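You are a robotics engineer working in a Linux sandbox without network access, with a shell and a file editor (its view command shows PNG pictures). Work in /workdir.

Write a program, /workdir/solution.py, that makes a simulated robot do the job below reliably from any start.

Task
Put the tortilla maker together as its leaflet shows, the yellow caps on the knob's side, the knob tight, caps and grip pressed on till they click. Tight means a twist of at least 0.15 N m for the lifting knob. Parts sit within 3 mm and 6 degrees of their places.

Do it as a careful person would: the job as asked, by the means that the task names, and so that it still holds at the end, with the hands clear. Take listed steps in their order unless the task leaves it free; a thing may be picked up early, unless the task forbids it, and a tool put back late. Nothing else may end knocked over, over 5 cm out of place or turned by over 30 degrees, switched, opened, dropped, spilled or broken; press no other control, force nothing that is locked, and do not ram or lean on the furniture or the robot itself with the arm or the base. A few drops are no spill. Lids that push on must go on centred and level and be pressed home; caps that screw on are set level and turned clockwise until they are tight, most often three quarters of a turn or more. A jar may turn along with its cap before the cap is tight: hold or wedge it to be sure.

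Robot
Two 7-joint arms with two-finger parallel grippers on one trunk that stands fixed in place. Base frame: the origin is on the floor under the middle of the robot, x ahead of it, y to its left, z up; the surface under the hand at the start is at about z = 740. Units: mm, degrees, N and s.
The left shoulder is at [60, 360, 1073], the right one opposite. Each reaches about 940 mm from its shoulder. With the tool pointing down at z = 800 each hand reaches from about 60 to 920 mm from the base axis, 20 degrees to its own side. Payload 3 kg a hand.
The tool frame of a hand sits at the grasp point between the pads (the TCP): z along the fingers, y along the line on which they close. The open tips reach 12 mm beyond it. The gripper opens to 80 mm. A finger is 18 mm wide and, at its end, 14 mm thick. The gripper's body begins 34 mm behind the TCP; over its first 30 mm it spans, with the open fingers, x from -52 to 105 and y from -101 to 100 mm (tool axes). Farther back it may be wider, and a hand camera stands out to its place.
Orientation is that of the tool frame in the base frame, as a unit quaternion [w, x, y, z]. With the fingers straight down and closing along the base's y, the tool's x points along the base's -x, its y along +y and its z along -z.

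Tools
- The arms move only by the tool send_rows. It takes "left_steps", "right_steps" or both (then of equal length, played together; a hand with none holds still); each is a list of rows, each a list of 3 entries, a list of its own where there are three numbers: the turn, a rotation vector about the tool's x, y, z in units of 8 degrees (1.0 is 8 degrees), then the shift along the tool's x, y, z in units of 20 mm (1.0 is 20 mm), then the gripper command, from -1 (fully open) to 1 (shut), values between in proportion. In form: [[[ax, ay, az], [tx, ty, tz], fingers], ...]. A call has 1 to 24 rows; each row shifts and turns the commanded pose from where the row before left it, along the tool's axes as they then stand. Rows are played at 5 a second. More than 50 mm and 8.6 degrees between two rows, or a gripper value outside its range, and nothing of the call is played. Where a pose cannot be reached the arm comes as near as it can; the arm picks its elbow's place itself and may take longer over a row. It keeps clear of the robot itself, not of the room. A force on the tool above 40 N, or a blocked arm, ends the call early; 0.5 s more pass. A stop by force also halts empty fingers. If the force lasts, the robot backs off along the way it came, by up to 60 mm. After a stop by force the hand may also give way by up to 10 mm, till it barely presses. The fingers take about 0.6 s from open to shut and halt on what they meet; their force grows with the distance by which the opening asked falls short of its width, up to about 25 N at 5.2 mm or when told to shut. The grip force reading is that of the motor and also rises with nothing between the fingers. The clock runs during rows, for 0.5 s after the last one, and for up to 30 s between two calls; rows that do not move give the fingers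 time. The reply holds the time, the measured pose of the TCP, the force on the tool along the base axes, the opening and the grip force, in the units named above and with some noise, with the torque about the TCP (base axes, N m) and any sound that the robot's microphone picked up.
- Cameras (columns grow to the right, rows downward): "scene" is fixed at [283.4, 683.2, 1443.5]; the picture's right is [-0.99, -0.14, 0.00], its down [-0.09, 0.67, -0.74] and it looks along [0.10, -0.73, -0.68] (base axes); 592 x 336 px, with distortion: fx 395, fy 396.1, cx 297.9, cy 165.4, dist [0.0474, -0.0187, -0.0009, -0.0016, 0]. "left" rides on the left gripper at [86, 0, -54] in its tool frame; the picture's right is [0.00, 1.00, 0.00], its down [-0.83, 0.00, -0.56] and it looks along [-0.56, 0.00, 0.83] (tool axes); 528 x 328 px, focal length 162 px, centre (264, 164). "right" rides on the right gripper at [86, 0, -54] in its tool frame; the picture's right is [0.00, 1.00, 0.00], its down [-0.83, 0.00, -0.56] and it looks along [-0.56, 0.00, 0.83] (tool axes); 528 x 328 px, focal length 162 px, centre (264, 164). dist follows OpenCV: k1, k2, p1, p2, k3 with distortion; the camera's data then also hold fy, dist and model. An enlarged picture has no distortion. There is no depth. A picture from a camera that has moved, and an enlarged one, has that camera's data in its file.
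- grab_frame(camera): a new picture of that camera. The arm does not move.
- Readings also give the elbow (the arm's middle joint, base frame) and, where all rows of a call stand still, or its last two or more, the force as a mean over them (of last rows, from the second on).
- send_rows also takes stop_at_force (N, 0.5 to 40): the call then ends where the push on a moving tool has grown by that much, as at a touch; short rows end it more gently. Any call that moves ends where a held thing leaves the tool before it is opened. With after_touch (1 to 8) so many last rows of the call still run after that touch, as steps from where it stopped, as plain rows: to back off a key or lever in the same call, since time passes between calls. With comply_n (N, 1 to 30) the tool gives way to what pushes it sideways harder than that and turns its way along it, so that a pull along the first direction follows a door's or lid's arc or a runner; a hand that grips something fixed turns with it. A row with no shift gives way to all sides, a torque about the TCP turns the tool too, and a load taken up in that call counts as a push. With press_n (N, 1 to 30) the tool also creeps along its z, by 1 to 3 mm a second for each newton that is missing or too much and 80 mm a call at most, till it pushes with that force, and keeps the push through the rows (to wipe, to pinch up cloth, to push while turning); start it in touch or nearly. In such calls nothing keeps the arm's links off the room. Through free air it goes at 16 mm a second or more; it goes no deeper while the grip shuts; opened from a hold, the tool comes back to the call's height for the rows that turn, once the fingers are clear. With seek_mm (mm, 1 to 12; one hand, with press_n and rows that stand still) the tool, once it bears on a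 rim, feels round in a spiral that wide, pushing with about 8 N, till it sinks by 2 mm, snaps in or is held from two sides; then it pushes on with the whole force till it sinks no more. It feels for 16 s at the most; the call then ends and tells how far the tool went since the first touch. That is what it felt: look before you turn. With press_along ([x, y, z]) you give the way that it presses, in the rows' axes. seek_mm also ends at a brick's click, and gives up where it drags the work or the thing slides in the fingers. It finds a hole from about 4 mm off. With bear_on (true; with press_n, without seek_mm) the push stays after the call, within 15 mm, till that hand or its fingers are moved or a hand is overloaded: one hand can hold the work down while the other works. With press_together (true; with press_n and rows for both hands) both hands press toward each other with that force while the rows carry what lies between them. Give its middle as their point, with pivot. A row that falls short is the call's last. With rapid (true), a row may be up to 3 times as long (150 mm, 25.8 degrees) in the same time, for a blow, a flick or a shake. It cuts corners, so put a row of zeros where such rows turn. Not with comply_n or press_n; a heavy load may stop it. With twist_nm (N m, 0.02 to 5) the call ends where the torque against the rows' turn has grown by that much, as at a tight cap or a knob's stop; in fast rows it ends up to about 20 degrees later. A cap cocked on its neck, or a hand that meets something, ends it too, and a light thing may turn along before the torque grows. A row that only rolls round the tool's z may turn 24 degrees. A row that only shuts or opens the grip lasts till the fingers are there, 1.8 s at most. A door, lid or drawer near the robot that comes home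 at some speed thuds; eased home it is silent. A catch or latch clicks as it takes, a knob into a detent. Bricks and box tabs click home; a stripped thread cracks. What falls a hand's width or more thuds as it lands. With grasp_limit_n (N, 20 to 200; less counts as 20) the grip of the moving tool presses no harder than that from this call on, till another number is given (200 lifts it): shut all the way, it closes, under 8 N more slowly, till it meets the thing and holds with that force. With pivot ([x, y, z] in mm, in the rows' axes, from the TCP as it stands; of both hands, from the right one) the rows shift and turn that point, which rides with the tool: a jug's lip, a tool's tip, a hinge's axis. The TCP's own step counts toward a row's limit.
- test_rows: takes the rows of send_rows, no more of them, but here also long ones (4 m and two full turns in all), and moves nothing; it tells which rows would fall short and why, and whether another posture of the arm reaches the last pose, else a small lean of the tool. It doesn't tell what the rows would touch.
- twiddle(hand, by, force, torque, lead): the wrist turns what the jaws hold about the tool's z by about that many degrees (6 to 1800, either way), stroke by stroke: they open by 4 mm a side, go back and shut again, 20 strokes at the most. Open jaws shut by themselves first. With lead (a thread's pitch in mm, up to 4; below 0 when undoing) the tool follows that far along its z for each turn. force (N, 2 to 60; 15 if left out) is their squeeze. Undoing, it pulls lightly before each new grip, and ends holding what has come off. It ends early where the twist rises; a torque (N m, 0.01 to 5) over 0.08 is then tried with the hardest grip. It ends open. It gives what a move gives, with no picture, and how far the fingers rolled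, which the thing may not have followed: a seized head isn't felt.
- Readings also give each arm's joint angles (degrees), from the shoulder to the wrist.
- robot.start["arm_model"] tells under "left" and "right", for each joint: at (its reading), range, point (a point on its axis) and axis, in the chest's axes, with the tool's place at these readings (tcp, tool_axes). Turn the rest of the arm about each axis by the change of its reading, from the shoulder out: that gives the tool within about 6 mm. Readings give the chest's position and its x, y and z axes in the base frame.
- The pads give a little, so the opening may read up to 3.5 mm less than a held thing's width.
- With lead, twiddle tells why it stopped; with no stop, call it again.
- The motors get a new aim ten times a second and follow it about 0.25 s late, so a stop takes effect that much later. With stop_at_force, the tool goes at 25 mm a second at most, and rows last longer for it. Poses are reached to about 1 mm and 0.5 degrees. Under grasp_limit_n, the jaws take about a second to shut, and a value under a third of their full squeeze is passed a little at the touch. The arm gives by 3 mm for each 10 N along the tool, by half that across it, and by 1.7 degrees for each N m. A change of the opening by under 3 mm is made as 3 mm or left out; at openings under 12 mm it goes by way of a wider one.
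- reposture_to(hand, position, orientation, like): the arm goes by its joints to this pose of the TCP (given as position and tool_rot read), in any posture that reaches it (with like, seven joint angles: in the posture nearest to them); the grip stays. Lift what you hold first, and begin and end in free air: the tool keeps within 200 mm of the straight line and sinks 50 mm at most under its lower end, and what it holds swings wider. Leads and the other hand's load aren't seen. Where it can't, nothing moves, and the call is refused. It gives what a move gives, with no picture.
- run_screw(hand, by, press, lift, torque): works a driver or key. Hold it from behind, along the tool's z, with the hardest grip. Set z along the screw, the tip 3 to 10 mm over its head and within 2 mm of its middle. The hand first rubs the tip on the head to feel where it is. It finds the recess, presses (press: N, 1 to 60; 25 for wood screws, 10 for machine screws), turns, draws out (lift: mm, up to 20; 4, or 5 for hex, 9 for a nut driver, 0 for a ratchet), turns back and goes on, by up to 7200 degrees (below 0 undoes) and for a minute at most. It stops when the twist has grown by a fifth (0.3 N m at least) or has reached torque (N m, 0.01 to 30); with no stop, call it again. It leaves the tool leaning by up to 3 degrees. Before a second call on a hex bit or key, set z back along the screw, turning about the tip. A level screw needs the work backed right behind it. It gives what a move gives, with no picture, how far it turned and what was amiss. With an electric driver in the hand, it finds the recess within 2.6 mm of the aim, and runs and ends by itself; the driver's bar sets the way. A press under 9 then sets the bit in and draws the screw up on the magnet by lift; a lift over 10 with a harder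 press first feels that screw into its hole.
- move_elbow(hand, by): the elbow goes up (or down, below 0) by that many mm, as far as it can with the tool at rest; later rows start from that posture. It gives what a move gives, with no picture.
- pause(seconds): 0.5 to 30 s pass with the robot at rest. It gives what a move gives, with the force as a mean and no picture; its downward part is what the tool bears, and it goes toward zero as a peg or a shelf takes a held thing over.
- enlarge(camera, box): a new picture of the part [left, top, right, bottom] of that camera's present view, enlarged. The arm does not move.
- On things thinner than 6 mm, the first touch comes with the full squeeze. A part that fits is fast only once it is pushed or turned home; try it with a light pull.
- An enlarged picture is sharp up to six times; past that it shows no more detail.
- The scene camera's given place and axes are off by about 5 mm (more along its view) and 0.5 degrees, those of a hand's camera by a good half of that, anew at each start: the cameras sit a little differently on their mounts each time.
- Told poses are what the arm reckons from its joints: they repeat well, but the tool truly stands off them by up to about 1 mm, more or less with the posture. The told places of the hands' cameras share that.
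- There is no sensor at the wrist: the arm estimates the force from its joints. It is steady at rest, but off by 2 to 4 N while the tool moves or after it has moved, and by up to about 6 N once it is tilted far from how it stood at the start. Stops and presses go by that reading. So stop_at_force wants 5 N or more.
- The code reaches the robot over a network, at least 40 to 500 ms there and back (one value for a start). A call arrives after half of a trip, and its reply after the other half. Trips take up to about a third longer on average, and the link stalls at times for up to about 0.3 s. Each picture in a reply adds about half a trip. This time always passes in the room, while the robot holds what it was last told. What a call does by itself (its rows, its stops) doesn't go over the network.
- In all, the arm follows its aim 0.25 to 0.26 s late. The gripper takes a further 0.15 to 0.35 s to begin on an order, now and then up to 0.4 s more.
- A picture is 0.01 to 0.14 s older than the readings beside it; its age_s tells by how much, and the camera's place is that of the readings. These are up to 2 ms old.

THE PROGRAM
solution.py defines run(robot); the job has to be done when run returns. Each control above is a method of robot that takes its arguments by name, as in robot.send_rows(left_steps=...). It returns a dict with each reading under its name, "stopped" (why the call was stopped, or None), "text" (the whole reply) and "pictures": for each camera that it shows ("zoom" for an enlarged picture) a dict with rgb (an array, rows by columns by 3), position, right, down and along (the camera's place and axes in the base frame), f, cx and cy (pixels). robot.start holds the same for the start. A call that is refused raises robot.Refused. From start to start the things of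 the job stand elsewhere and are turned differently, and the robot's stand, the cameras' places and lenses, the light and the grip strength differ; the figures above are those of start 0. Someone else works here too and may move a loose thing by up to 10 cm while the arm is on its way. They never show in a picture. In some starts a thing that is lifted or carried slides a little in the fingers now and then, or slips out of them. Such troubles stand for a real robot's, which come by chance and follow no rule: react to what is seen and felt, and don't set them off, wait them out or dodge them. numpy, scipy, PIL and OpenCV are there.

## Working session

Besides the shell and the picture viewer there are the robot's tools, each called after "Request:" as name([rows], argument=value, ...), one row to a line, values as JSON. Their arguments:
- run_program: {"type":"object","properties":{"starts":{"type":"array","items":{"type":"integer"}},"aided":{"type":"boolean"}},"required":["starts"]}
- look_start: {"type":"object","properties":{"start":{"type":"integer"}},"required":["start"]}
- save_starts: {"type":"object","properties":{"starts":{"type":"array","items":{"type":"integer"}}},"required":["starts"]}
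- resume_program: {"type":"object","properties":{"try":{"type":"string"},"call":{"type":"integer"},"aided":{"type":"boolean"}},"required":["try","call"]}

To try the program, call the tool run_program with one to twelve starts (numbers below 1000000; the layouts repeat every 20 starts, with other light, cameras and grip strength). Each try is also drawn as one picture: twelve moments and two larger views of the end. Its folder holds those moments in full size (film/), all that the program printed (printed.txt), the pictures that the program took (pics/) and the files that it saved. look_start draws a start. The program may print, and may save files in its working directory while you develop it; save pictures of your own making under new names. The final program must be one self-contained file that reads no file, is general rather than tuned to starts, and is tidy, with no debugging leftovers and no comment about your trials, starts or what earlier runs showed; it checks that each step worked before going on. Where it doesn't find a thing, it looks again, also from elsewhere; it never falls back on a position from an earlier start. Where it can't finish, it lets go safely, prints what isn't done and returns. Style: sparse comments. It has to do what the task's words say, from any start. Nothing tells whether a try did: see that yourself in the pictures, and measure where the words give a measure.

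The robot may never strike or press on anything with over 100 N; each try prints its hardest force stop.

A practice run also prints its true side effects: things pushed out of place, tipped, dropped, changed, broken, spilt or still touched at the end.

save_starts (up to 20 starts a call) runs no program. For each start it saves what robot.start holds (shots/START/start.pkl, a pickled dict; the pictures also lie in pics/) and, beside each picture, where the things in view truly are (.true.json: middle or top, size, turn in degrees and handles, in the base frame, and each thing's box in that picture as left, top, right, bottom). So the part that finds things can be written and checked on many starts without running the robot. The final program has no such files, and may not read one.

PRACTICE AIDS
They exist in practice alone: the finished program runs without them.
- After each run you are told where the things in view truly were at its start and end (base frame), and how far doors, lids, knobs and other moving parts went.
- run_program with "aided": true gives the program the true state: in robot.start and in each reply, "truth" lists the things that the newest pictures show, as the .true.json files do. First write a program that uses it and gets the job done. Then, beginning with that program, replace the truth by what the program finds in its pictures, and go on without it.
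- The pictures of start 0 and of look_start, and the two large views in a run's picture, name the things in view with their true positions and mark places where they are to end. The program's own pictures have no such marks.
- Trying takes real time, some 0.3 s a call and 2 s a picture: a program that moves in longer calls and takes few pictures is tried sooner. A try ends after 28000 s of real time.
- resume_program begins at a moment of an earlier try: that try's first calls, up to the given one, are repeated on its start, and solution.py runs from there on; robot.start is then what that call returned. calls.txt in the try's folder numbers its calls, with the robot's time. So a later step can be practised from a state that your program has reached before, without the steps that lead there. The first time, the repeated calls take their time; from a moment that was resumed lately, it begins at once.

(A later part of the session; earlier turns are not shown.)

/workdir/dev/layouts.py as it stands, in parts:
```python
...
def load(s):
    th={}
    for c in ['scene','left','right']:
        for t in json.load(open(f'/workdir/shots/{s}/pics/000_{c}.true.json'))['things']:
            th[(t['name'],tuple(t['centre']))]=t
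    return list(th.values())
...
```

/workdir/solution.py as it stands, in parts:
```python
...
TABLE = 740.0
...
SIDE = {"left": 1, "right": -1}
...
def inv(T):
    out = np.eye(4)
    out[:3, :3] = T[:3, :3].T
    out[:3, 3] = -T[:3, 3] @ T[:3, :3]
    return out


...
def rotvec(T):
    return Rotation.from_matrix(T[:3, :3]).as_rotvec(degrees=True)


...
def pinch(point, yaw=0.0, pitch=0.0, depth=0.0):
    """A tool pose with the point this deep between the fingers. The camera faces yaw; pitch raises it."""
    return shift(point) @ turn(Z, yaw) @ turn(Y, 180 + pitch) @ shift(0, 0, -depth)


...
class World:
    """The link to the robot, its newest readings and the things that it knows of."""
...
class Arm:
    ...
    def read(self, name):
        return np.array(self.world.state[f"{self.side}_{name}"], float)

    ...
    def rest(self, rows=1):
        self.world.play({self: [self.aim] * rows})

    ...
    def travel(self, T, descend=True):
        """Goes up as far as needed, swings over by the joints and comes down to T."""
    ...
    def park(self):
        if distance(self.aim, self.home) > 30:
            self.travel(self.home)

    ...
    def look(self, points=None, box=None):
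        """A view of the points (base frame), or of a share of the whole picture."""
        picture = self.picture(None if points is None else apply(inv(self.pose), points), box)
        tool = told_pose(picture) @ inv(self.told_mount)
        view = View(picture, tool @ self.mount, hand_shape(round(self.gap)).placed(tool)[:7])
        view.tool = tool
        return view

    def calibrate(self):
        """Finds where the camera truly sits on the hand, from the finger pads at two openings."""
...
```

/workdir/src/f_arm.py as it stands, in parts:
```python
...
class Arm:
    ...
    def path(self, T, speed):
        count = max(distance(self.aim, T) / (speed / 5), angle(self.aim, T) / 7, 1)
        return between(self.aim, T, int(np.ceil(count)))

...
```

```bash
cd /workdir && cat src/f_arm.py dev/x_survey.py dev/common.py dev/layouts.py dev/mont.py
```

```text
# ---------------------------------------------------------------- an arm

class Lost(Failed):
    """The held part has left the fingers."""


class World:
    """The link to the robot, its newest readings and the things that it knows of."""

    def __init__(self, robot):
        self.robot = robot
        self.state = dict(robot.start)
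        self.things = []
        self.heard = ""
        self.arms = {side: Arm(self, side) for side in HANDS}

    def call(self, control, **arguments):
        reply = getattr(self.robot, control)(**arguments)
        self.state.update(reply)
        self.heard += reply["text"]
        for arm in self.arms.values():
            if arm.held and arm.gap < 2.5:
                thing, arm.held = arm.held, None
                thing.pose = arm.pose @ arm.hold
                arm.aim = arm.pose
                raise Lost(f"the {thing.kind} slipped out of the fingers")
        return reply

    def play(self, paths, **options):
        """Sends each arm through its poses. Returns why it stopped early, if it did."""
        for first in range(0, max(map(len, paths.values())), 24):
            steps = {arm.side + "_steps": arm.rows(path[first:first + 24]) for arm, path in paths.items()}
            stopped = self.call("send_rows", **steps, **options)["stopped"]
            if stopped or "press_n" in options:
                for arm in paths:
                    arm.aim = arm.pose
                return stopped
        return None

    def all(self, kind):
        return [t for t in self.things if t.kind == kind]

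    def around(self, ignore=()):
        held = [arm.held for arm in self.arms.values()]
        return [t for t in self.things if t not in held and t not in ignore]

    def screens(self, *ignore):
        return [s for t in self.around(ignore) if t.kind in SHAPES for s in t.solids]

    def clearance(self, points, radii=0.0, ignore=()):
        return min([float((points[:, 2] - radii).min()) - TABLE] + [t.clearance(points, radii) for t in self.around(ignore)])


class Arm:
    def __init__(self, world, side):
        self.world, self.side = world, side
        start = world.state
        self.chain = Chain(start["arm_model"][side], frame(start["chest position"], start["chest axes"]))
        self.aim = self.pose
        self.opening = 80.0
        self.held = self.hold = None
        self.told_mount = self.mount = inv(self.pose) @ told_pose(start["pictures"][side])
        self.wide = start["pictures"][side]
        self.home = pinch((390, 370 * SIDE[side], TABLE + 300))

    def read(self, name):
        return np.array(self.world.state[f"{self.side}_{name}"], float)

    @property
    def pose(self):
        T = shift(self.read("position"))
        T[:3, :3] = Rotation.from_quat(np.roll(self.read("tool_rot"), -1)).as_matrix()
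        return T

    @property
    def gap(self):
        return float(self.read("finger_gap"))

    @property
    def other(self):
        return self.world.arms[OTHER[self.side]]

    def rows(self, path):
        rows = []
        for T in path:
            step, self.aim = inv(self.aim) @ T, T
            rows.append([(rotvec(step) / 8).tolist(), (step[:3, 3] / 20).tolist(), 1 - self.opening / 40])
        return rows

    def path(self, T, speed):
        count = max(distance(self.aim, T) / (speed / 5), angle(self.aim, T) / 7, 1)
        return between(self.aim, T, int(np.ceil(count)))

    def line(self, T, speed=150, **options):
        return self.world.play({self: self.path(T, speed)}, **options)

    def go(self, T, speed=150, **options):
        """A straight move that must not meet anything."""
        stopped = self.line(T, speed, **options)
        if stopped or distance(self.pose, T) > 8 or angle(self.pose, T) > 4:
            self.aim = self.pose
            raise Failed(f"the {self.side} arm did not arrive ({stopped})")

    def rest(self, rows=1):
        self.world.play({self: [self.aim] * rows})

    def fingers(self, opening):
        if opening != self.opening:
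            self.opening = float(opening)
            self.rest(2)

    def links(self, q):
        """Balls that cover the wrist and the forearm."""
        T, elbow, wrist = self.chain.forward(q)
        centres = np.vstack([apply(T, [(0, 0, -150), (0, 0, -200), (0, 0, -250)]), np.linspace(wrist, elbow, 7)])
        return centres, np.array([48] * 3 + [72] * 7)

    def room(self, T, opening, q=None, ignore=()):
        """How far the hand at T, and the arm at q, stay from everything on the table."""
        room = self.world.clearance(apply(T, hand_shape(round(opening)).skin), ignore=ignore)
        return room if q is None else min(room, self.world.clearance(*self.links(q), ignore=ignore))

    def is_free(self, q0, q1):
        """Whether the sweep from one posture to the other clears the things and the other arm."""
        other = self.other
        balls, radii = other.links(other.read("joint angles"))
        balls, radii = np.vstack([balls, apply(other.pose, HAND_BALLS)]), np.r_[radii, [42] * len(HAND_BALLS)]
        for q in np.linspace(q0, q1, int(np.abs(q1 - q0).max() / 4) + 3):
            T = self.chain.forward(q)[0]
            if self.room(T, self.gap, q) < 14:
                return False
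            if self.held and self.world.clearance(apply(T @ self.hold, self.held.shape.skin)) < 14:
                return False
            own, sizes = self.links(q)
            own, sizes = np.vstack([own, apply(T, HAND_BALLS)]), np.r_[sizes, [42] * len(HAND_BALLS)]
            if (np.linalg.norm(own[:, None] - balls, axis=2) < sizes[:, None] + radii).any():
                return False
        return True

    def travel(self, T, descend=True):
        """Goes up as far as needed, swings over by the joints and comes down to T."""
        goal = self.chain.solve(T)[0]
        if goal is None:
            raise Failed(f"a place is out of the {self.side} arm's reach")
        here, now = self.aim, self.read("joint angles")
        lifts = (0, 25, 50, 80, 120, 170, 230)
        starts = {h: self.chain.solve(raised(here, h), now)[0] if h else now for h in lifts}
        ends = {h: self.chain.solve(raised(T, h), goal)[0] for h in lifts}
        home = self.chain.solve(self.home)[0]
        for detour, (up, down) in itertools.product((False, True), sorted(itertools.product(lifts, lifts), key=sum)):
            if starts[up] is None or ends[down] is None:
                continue
            stops = [np.r_[home[:6], (starts[up][6] + ends[down][6]) / 2]] if detour else []
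            route = [starts[up]] + stops + [ends[down]]
            if self.is_free(route[-1], route[-1]) and all(self.is_free(a, b) for a, b in zip(route, route[1:])):
                break
        else:
            raise Failed(f"no free way for the {self.side} arm")
        if up:
            self.go(raised(here, up))
        for q in stops:
            self.swing(self.chain.forward(q)[0], q)
        self.swing(raised(T, down), ends[down])
        if down and descend:
            self.go(T, 100)

    def swing(self, T, q):
        quaternion = np.roll(Rotation.from_matrix(T[:3, :3]).as_quat(), 1)
        try:
            stopped = self.world.call("reposture_to", hand=self.side, position=T[:3, 3].tolist(),
                                      orientation=quaternion.tolist(), like=q.tolist())["stopped"]
        except self.world.robot.Refused:
            now, start, path = self.read("joint angles"), self.aim, []
            for pose in [self.chain.forward(p)[0] for p in np.linspace(now, q, 12)[1:-1]] + [T]:
                path += self.path(pose, 150)
                self.aim = pose
            self.aim = start
            stopped = self.world.play({self: path})
        self.aim = T
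        if stopped or distance(self.pose, T) > 8 or angle(self.pose, T) > 4:
            self.aim = self.pose
            raise Failed(f"the {self.side} arm did not arrive ({stopped})")

    def park(self):
        if distance(self.aim, self.home) > 30:
            self.travel(self.home)

    def picture(self, points=None, box=None):
        """The camera's picture, enlarged to a box or to what holds the points (tool frame)."""
        size = np.array(self.wide["rgb"].shape[1::-1])
        if box is None:
            uv = np.clip(View(self.wide, self.mount).project(points), 0, size)
            half = size / 2 * np.clip(((np.ptp(uv, axis=0) + 12) / size).max(), 1 / 6, 1)
            middle = np.clip((uv.min(0) + uv.max(0)) / 2, half, size - half)
            box = np.r_[middle - half, middle + half] / np.tile(size, 2)
        pixels = [int(round(v)) for v in np.tile(size, 2) * box]
        return self.world.robot.enlarge(camera=self.side, box=pixels)["pictures"]["zoom"]

    def look(self, points=None, box=None):
        """A view of the points (base frame), or of a share of the whole picture."""
        picture = self.picture(None if points is None else apply(inv(self.pose), points), box)
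        tool = told_pose(picture) @ inv(self.told_mount)
        view = View(picture, tool @ self.mount, hand_shape(round(self.gap)).placed(tool)[:7])
        view.tool = tool
        return view

    def calibrate(self):
        """Finds where the camera truly sits on the hand, from the finger pads at two openings."""
        shots = []
        for opening in (80, 26):
            self.fingers(opening)
            pads = pad_shape(self.gap)
            if not shots:
                view = View(self.picture([(0, -70, -15), (0, 70, 25)]), self.mount)
                moves = moves_about(self.mount, span(8, 1), span(8, 1), span(15, 1.5), 0, 0, 0)
                found = fit([view], pads, moves[np.argmax(sweep([view], pads, np.eye(4), moves, 0.6))],
                            (3, 3, 3, 0, 0, 1), (1.5, 1, 0.5), axes=self.mount)[0]
                self.mount = inv(found) @ self.mount
            halves = np.array_split(pads.edges[:, :3], 2)
            shots += [(View(self.picture(half), self.mount), pads) for half in halves]
        x = np.zeros(6)
        moved = lambda v: self.mount @ motion(v) @ inv(self.mount)
        for reach in (1.2, 0.8, 0.5, 0.3, 0.25):
            traces = [t for view, pads in shots for t in trace_all([view], pads, moved(x), reach)]
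            x = robust_step(lambda v: misses(traces, moved(v)), x, np.array([3, 3, 3, 0.5, 0.5, 0.5]), traces)
        if np.mean([support([view], pads, moved(x), tolerance=0.2) for view, pads in shots]) < 0.6:
            self.mount = self.told_mount
            raise Failed(f"the {self.side} camera does not show its fingers")
        self.mount = inv(moved(x)) @ self.mount


import pickle
def run(robot):
    np.set_printoptions(precision=2,suppress=True,linewidth=200)
    w=World(robot); out=[]
    for arm in w.arms.values():
        arm.park(); arm.calibrate(); D=inv(arm.told_mount)@arm.mount; print(arm.side,D[:3,3],rotvec(D))
    for arm in w.arms.values():
        s=SIDE[arm.side]
        for x,y,p in ((400,370,30),(700,370,10),(700,110,10),(400,110,30)):
            arm.travel(pinch((x,y*s,TABLE+320),0,p)); arm.rest()
            for box in ((0,0,1,1),(0,0,.5,.5),(.5,0,1,.5),(0,.3,.5,.8),(.5,.3,1,.8)):
                v=arm.look(box=box); out.append(dict(pic=dict(rgb=v.rgb,f=v.f,cx=v.centre[0]+.5,cy=v.centre[1]+.5),pose=v.pose,screens=v.screens,side=arm.side))
        arm.park()
    pickle.dump(out,open('survey.pkl','wb'))
import glob,pickle,sys,json,os
sys.path.insert(0,'/workdir/dev')
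exec(''.join(open(f).read() for f in sorted(glob.glob('/workdir/src/*.py'))))
np.set_printoptions(precision=2,suppress=True,linewidth=200)
def toolpose(st,h):
    q=st[h+'_tool_rot']; T=shift(st[h+'_position']); T[:3,:3]=Rotation.from_quat([*q[1:],q[0]]).as_matrix(); return T
def draw(v,items,screens=(),k=1):
    im=cv2.resize(v.rgb[:,:,::-1],None,fx=k,fy=k).copy()
    for shape,T in items:
        t=v.trace(shape,T,0.9,screens)
        if not t: continue
        uv=(v.project(apply(T,t['points']))+0.5)*k-0.5
        ok=(np.abs(t['offset'])<np.maximum(0.6/t['size'],1))&(t['sure']>0.3)
        for p,o in zip(uv,ok): cv2.circle(im,tuple(int(round(a*16)) for a in p),16,(0,255,0) if o else (255,0,255),-1,cv2.LINE_AA,4)
    return im[::-1,::-1].copy()
def sheet(ims,name='a',cols=3):
    ims=list(ims)
    while len(ims)%cols: ims.append(np.zeros_like(ims[0]))
    cv2.imwrite(f'/workdir/view/{name}.png',np.vstack([np.hstack(ims[i:i+cols]) for i in range(0,len(ims),cols)]))
import json,sys
ab={'tortilla maker base':'B','press liner':'Li','short press post':'S','tall press post':'T','pressing plate':'P','press lever':'Lv','lifting knob':'K','pin rest':'R','post holder':'H','tortilla maker leaflet':'Lf'}
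def load(s):
    th={}
    for c in ['scene','left','right']:
        for t in json.load(open(f'/workdir/shots/{s}/pics/000_{c}.true.json'))['things']:
            th[(t['name'],tuple(t['centre']))]=t
    return list(th.values())
if __name__=='__main__':
  for s in range(20):
    out=[]
    for t in load(s):
        if t['name'] in ab:
            c=t['centre']; out.append(f"{ab[t['name']]}({c[0]:.0f},{c[1]:.0f};{t['yaw']:.0f}"+(f" t{t['tilt']} z{c[2]:.0f}" if t['tilt'] and t['name']!='press lever' else '')+")")
    print(s,' '.join(out))
import sys,cv2,numpy as np,glob
# usage: mont.py out cols flip files...
out,cols,flip=sys.argv[1],int(sys.argv[2]),int(sys.argv[3])
ims=[]
for f in sys.argv[4:]:
    im=cv2.imread(f)
    if flip and 'scene' not in f and 'film' not in f: im=im[::-1,::-1].copy()
    cv2.putText(im,f.split('/')[-1][:-4],(3,14),0,0.45,(0,255,255),1)
    ims.append(im)
h=max(i.shape[0] for i in ims);w=max(i.shape[1] for i in ims)
ims=[cv2.copyMakeBorder(i,0,h-i.shape[0],0,w-i.shape[1],0) for i in ims]
while len(ims)%cols: ims.append(np.zeros_like(ims[0]))
cv2.imwrite('/workdir/view/'+out+'.png',np.vstack([np.hstack(ims[i:i+cols]) for i in range(0,len(ims),cols)]))
```

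```bash
cd /workdir && python3 dev/layouts.py; ls runs/008_start0 runs/008_start0/pics | head -80; python3 -c "
import sys; sys.path.insert(0,'dev')
from layouts import load
for t in load(0): print(t)"
```

```text
0 B(455,-65;-90) Li(485,-307;86) S(302,307;173) S(275,-84;129) T(257,96;-10) T(672,70;-20) P(496,143;-90) Lv(542,279;-100) K(332,-429;81) R(322,-284;-95) H(330,147;-90)
1 B(703,-71;-97) Li(879,-352;-105) S(523,-80;35) S(472,45;105) T(619,296;85) T(702,348;-140) P(712,155;-91) Lv(797,273;-90) K(546,-482;-113) R(570,-306;-122) H(530,147;-90)
2 B(665,-51;-90) Li(768,-261;-85) S(483,287;69) S(447,193;173) T(850,9;-162) T(481,-119;-23) P(736,155;-97) Lv(712,310;-93) K(529,-454;6) R(558,-297;-93) H(530,147;-90)
3 B(429,-116;-95) Li(553,-341;90) S(324,47;178 t5 z777) S(290,115;21) T(270,198;125) T(485,291;91) P(503,115;-89) Lv(514,230;-90) K(273,-441;70) H(358,97;-92) R(379,-335;-90)
4 B(537,-55;-91) Li(606,-281;0) S(377,-66;67) S(341,308;114) T(364,-18;12) T(609,403;-69) P(540,142;-94) Lv(614,280;-82) K(614,-420;85) H(380,147;-90) R(413,-342;-104)
5 B(727,-55;90) Li(755,-258;153) S(602,132;-98 t90 z755) S(484,-81;-72) T(537,-81;-28) T(621,284;9) P(744,137;-87) Lv(796,298;-83) K(668,-405;125) R(541,-282;-78) H(523,129;-104)
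6 B(509,-61;89) Li(643,-317;-93) S(429,328;-139) S(500,248;94 t90 z755) T(374,133;-174) T(630,349;-38) P(622,139;-101) Lv(608,280;-86) K(721,-453;81) R(450,-339;-93) Lf(859,-3;-90)
7 B(654,-82;-83) Li(735,-284;-90) S(476,-142;66) S(617,384;31) T(450,287;23) T(451,72;145) P(708,144;177) Lv(747,294;-94) K(802,-403;39) R(549,-330;-73) H(530,147;-90)
8 B(746,-76;-89) Li(813,-342;-90) S(560,-176;171) S(822,328;-142) T(596,301;-58) T(684,141;3 t75 z758) P(832,118;-87) Lv(851,273;-91) K(922,-359;117) H(612,134;-98) R(666,-351;-89)
9 B(751,-106;-90) Li(786,-290;-175) S(534,-166;-10) S(590,-133;142) T(528,38;155) T(647,328;-77) P(764,116;-93) Lv(751,235;-90) K(833,-430;74) R(588,-348;-78) H(580,97;-90)
10 B(530,-171;-94) Li(620,-393;101) S(323,11;37) S(322,80;176) T(328,-145;-91) T(347,-98;-8) P(571,45;-81) Lv(574,209;-87) K(410,-549;168) R(448,-392;-92) Lf(840,-32;-86)
11 B(550,-62;-91) Li(642,-289;-91) S(385,-214;25) S(389,-147;30) T(368,217;-119) T(388,302;-149) P(634,138;-91) Lv(665,275;-79) K(371,-386;-142) R(477,-339;-91) H(430,147;-90)
12 B(714,-121;-101) Li(733,-350;-68) S(526,-25;-130) S(659,305;-150) T(595,26;140) T(512,264;1 t90 z755) P(762,123;-92) Lv(748,237;-90) K(891,-438;46) R(558,-352;-91) H(535,104;-87)
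13 B(570,-109;-86) Li(672,-357;-173) S(396,-201;90) S(363,20;53) T(370,88;15) T(454,257;114) P(643,108;-90) Lv(635,269;-102) K(472,-515;169) H(430,97;-90) R(464,-347;-86)
14 B(548,-140;-88) Li(698,-350;-93) S(382,64;56) S(345,170;23) T(466,-16;-41) T(377,-171;113) P(604,89;-92) Lv(602,287;-116) K(485,-533;45) R(427,-383;-94) H(430,97;-90)
15 B(667,-90;-89) Li(731,-293;-77) S(456,80;-67) S(586,269;-79) T(473,-84;171) T(488,-15;-4) P(740,118;-99) Lv(792,301;-83) K(668,-440;-163) H(530,147;-90) R(528,-310;-79)
16 B(670,-78;-90) Li(734,-387;-175) S(612,78;17 t90 z750) S(475,46;124) T(491,162;133) T(510,-48;100) P(754,117;-89) Lv(769,304;-115) K(475,-481;32) R(562,-285;-86) H(552,133;-88)
17 B(396,-76;-95) Li(537,-383;-105) S(579,-72;-95) S(205,260;-98) T(217,41;-59) T(601,356;-47) P(497,154;-98) Lv(331,324;-89) K(230,-164;155) Lf(743,-33;-89) R(330,-308;-97)
18 B(631,-56;92) Li(741,-256;-82) S(465,102;-131) S(775,356;178) T(807,-115;-144) T(472,225;157) P(691,166;-94) Lv(699,287;-90) K(686,-414;-32) H(530,147;-90) R(563,-278;-82)
19 B(469,-113;-92) Li(649,-465;-51) S(283,-45;99) S(516,309;-111) T(297,-90;-144) T(502,356;180) P(527,113;-82) Lv(508,240;-89) K(380,-533;-107) R(348,-353;-88) Lf(768,-36;-91)
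runs/008_start0:
calls.txt
film
film.png
pics
printed.txt
solution.py
survey.pkl

runs/008_start0/pics:
000_left.json
000_left.png
000_right.json
000_right.png
000_scene.json
000_scene.png
002_zoom.json
002_zoom.png
003_zoom.json
003_zoom.png
004_zoom.json
004_zoom.png
006_zoom.json
006_zoom.png
007_zoom.json
007_zoom.png
010_zoom.json
010_zoom.png
011_zoom.json
011_zoom.png
012_zoom.json
012_zoom.png
014_zoom.json
014_zoom.png
015_zoom.json
015_zoom.png
019_zoom.json
019_zoom.png
020_zoom.json
020_zoom.png
021_zoom.json
021_zoom.png
022_zoom.json
022_zoom.png
023_zoom.json
023_zoom.png
026_zoom.json
026_zoom.png
027_zoom.json
027_zoom.png
028_zoom.json
028_zoom.png
029_zoom.json
029_zoom.png
030_zoom.json
030_zoom.png
034_zoom.json
034_zoom.png
035_zoom.json
035_zoom.png
036_zoom.json
036_zoom.png
037_zoom.json
037_zoom.png
038_zoom.json
038_zoom.png
041_zoom.json
041_zoom.png
042_zoom.json
042_zoom.png
043_zoom.json
043_zoom.png
044_zoom.json
044_zoom.png
045_zoom.json
045_zoom.png
050_zoom.json
050_zoom.png
051_zoom.json
051_zoom.png
{'name': 'tortilla maker base', 'centre': [455.0, -65.0, 752.0], 'size': [170.0, 250.0, 24.0], 'yaw': -90.0, 'tilt': 0, 'foot_top_z': [740.0, 764.0], 'box': [340, 0, 528, 158]}
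{'name': 'press liner', 'centre': [485.0, -307.0, 751.0], 'size': [168.0, 140.0, 22.0], 'yaw': 86.0, 'tilt': 0, 'foot_top_z': [740.0, 762.0], 'box': [216, 55, 318, 143]}
{'name': 'short press post', 'centre': [302.0, 307.0, 773.0], 'size': [20.0, 30.0, 66.0], 'yaw': 173.0, 'tilt': 0, 'foot_top_z': [740.0, 806.0]}
{'name': 'short press post', 'centre': [275.0, -84.0, 773.0], 'size': [20.0, 30.0, 66.0], 'yaw': 129.0, 'tilt': 0, 'foot_top_z': [740.0, 806.0]}
{'name': 'tall press post', 'centre': [257.0, 96.0, 785.0], 'size': [20.0, 30.0, 90.0], 'yaw': -10.0, 'tilt': 0, 'foot_top_z': [740.0, 830.0]}
{'name': 'tall press post', 'centre': [672.0, 70.0, 785.0], 'size': [20.0, 30.0, 90.0], 'yaw': -20.0, 'tilt': 0, 'foot_top_z': [740.0, 830.0], 'box': [413, 182, 463, 219]}
{'name': 'pressing plate', 'centre': [496.0, 143.0, 762.0], 'size': [160.0, 205.0, 45.0], 'yaw': -90.0, 'tilt': 0, 'foot_top_z': [740.0, 785.0], 'box': [444, 44, 528, 172]}
{'name': 'press lever', 'centre': [542.0, 279.0, 751.0], 'size': [30.0, 22.0, 267.0], 'yaw': -100.0, 'tilt': 90, 'foot_top_z': [740.0, 762.0], 'box': [495, 154, 528, 190]}
{'name': 'hinge pin', 'centre': [283.0, -242.0, 755.0], 'size': [18.0, 18.0, 103.0], 'yaw': -4.0, 'tilt': 90, 'foot_top_z': [746.0, 764.0]}
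{'name': 'hinge pin', 'centre': [323.0, -245.0, 755.0], 'size': [18.0, 18.0, 103.0], 'yaw': -4.0, 'tilt': 90, 'foot_top_z': [746.0, 764.0]}
{'name': 'lifting knob', 'centre': [332.0, -429.0, 754.0], 'size': [28.0, 28.0, 28.0], 'yaw': 81.0, 'tilt': 0, 'foot_top_z': [740.0, 768.0]}
{'name': 'pin cap', 'centre': [274.0, -332.0, 755.0], 'size': [18.0, 18.0, 18.0], 'yaw': -5.0, 'tilt': 90, 'foot_top_z': [745.0, 765.0]}
{'name': 'pin cap', 'centre': [314.0, -335.0, 755.0], 'size': [18.0, 18.0, 18.0], 'yaw': -5.0, 'tilt': 90, 'foot_top_z': [745.0, 765.0]}
{'name': 'lever grip', 'centre': [361.0, -287.0, 759.0], 'size': [26.0, 26.0, 60.0], 'yaw': -5.0, 'tilt': 90, 'foot_top_z': [744.0, 773.0], 'box': [260, 0, 311, 26]}
{'name': 'pin rest', 'centre': [322.0, -284.0, 747.0], 'size': [200.0, 120.0, 15.0], 'yaw': -95.0, 'tilt': 0, 'foot_top_z': [740.0, 755.0], 'box': [208, 0, 362, 40]}
{'name': 'post holder', 'centre': [330.0, 147.0, 750.0], 'size': [190.0, 44.0, 21.0], 'yaw': -90.0, 'tilt': 0, 'foot_top_z': [740.0, 761.0]}
```

View /workdir/start0/pics/000_scene.png

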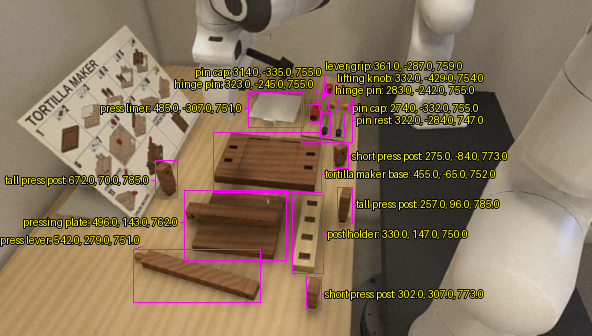

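```bash
cd /workdir && cat > dev/spy.py <<'EOF'
import pickle
class Spy:
    """dev only: records truth of replies"""
    def __init__(self, robot):
        self._r=robot; self.start=robot.start; self.Refused=robot.Refused; self.truths=[robot.start.get('truth')]; self.n=0; self.last=robot.start
    def __getattr__(self,name):
        f=getattr(self._r,name)
        def g(**k):
            self.n+=1
            r=f(**k); self.last=r
            if r.get('pictures'): self.truths.append(r.get('truth'))
            return r
        return g
EOF
cat > dev/x_survey.py <<'EOF'
def run(robot):
    np.set_printoptions(precision=2,suppress=True,linewidth=200)
    robot=Spy(robot)
    w=World(robot); out=[]
    for arm in w.arms.values():
        arm.park(); arm.calibrate(); D=inv(arm.told_mount)@arm.mount; print(arm.side,D[:3,3],rotvec(D))
    for arm in w.arms.values():
        s=SIDE[arm.side]
        for x,y,p in ((400,370,30),(700,370,10),(700,110,10),(400,110,30)):
            arm.travel(pinch((x,y*s,TABLE+320),0,p)); arm.rest()
            for box in ((0,0,1,1),(0,0,.5,.5),(.5,0,1,.5),(0,.3,.5,.8),(.5,.3,1,.8)):
                v=arm.look(box=box); out.append(dict(pic=dict(rgb=v.rgb,f=v.f,cx=v.centre[0]+.5,cy=v.centre[1]+.5),pose=v.pose,screens=v.screens,side=arm.side,tool=v.tool,truth=robot.truths[-1],
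                    q={h:a.read('joint angles') for h,a in w.arms.items()}))
        arm.park()
    pickle.dump(out,open('survey.pkl','wb'))
EOF
cat src/*.py dev/spy.py dev/x_survey.py > solution.py; python3 - <<'EOF'
import pickle,cv2,numpy as np
S=pickle.load(open('/workdir/runs/008_start0/survey.pkl','rb'))
ims=[s['pic']['rgb'][::-1,::-1,::-1] for s in S[::5]]
ims.append(S[1]['pic']['rgb'][::-1,::-1,::-1])
cv2.imwrite('/workdir/view/a.png',np.vstack([np.hstack(ims[i:i+3]) for i in range(0,9,3)]))
EOF
tail -3 runs/008_start0/calls.txt
```

```text
70 38.2 s enlarge
71 38.4 s enlarge
72 40.2 s reposture_to
```

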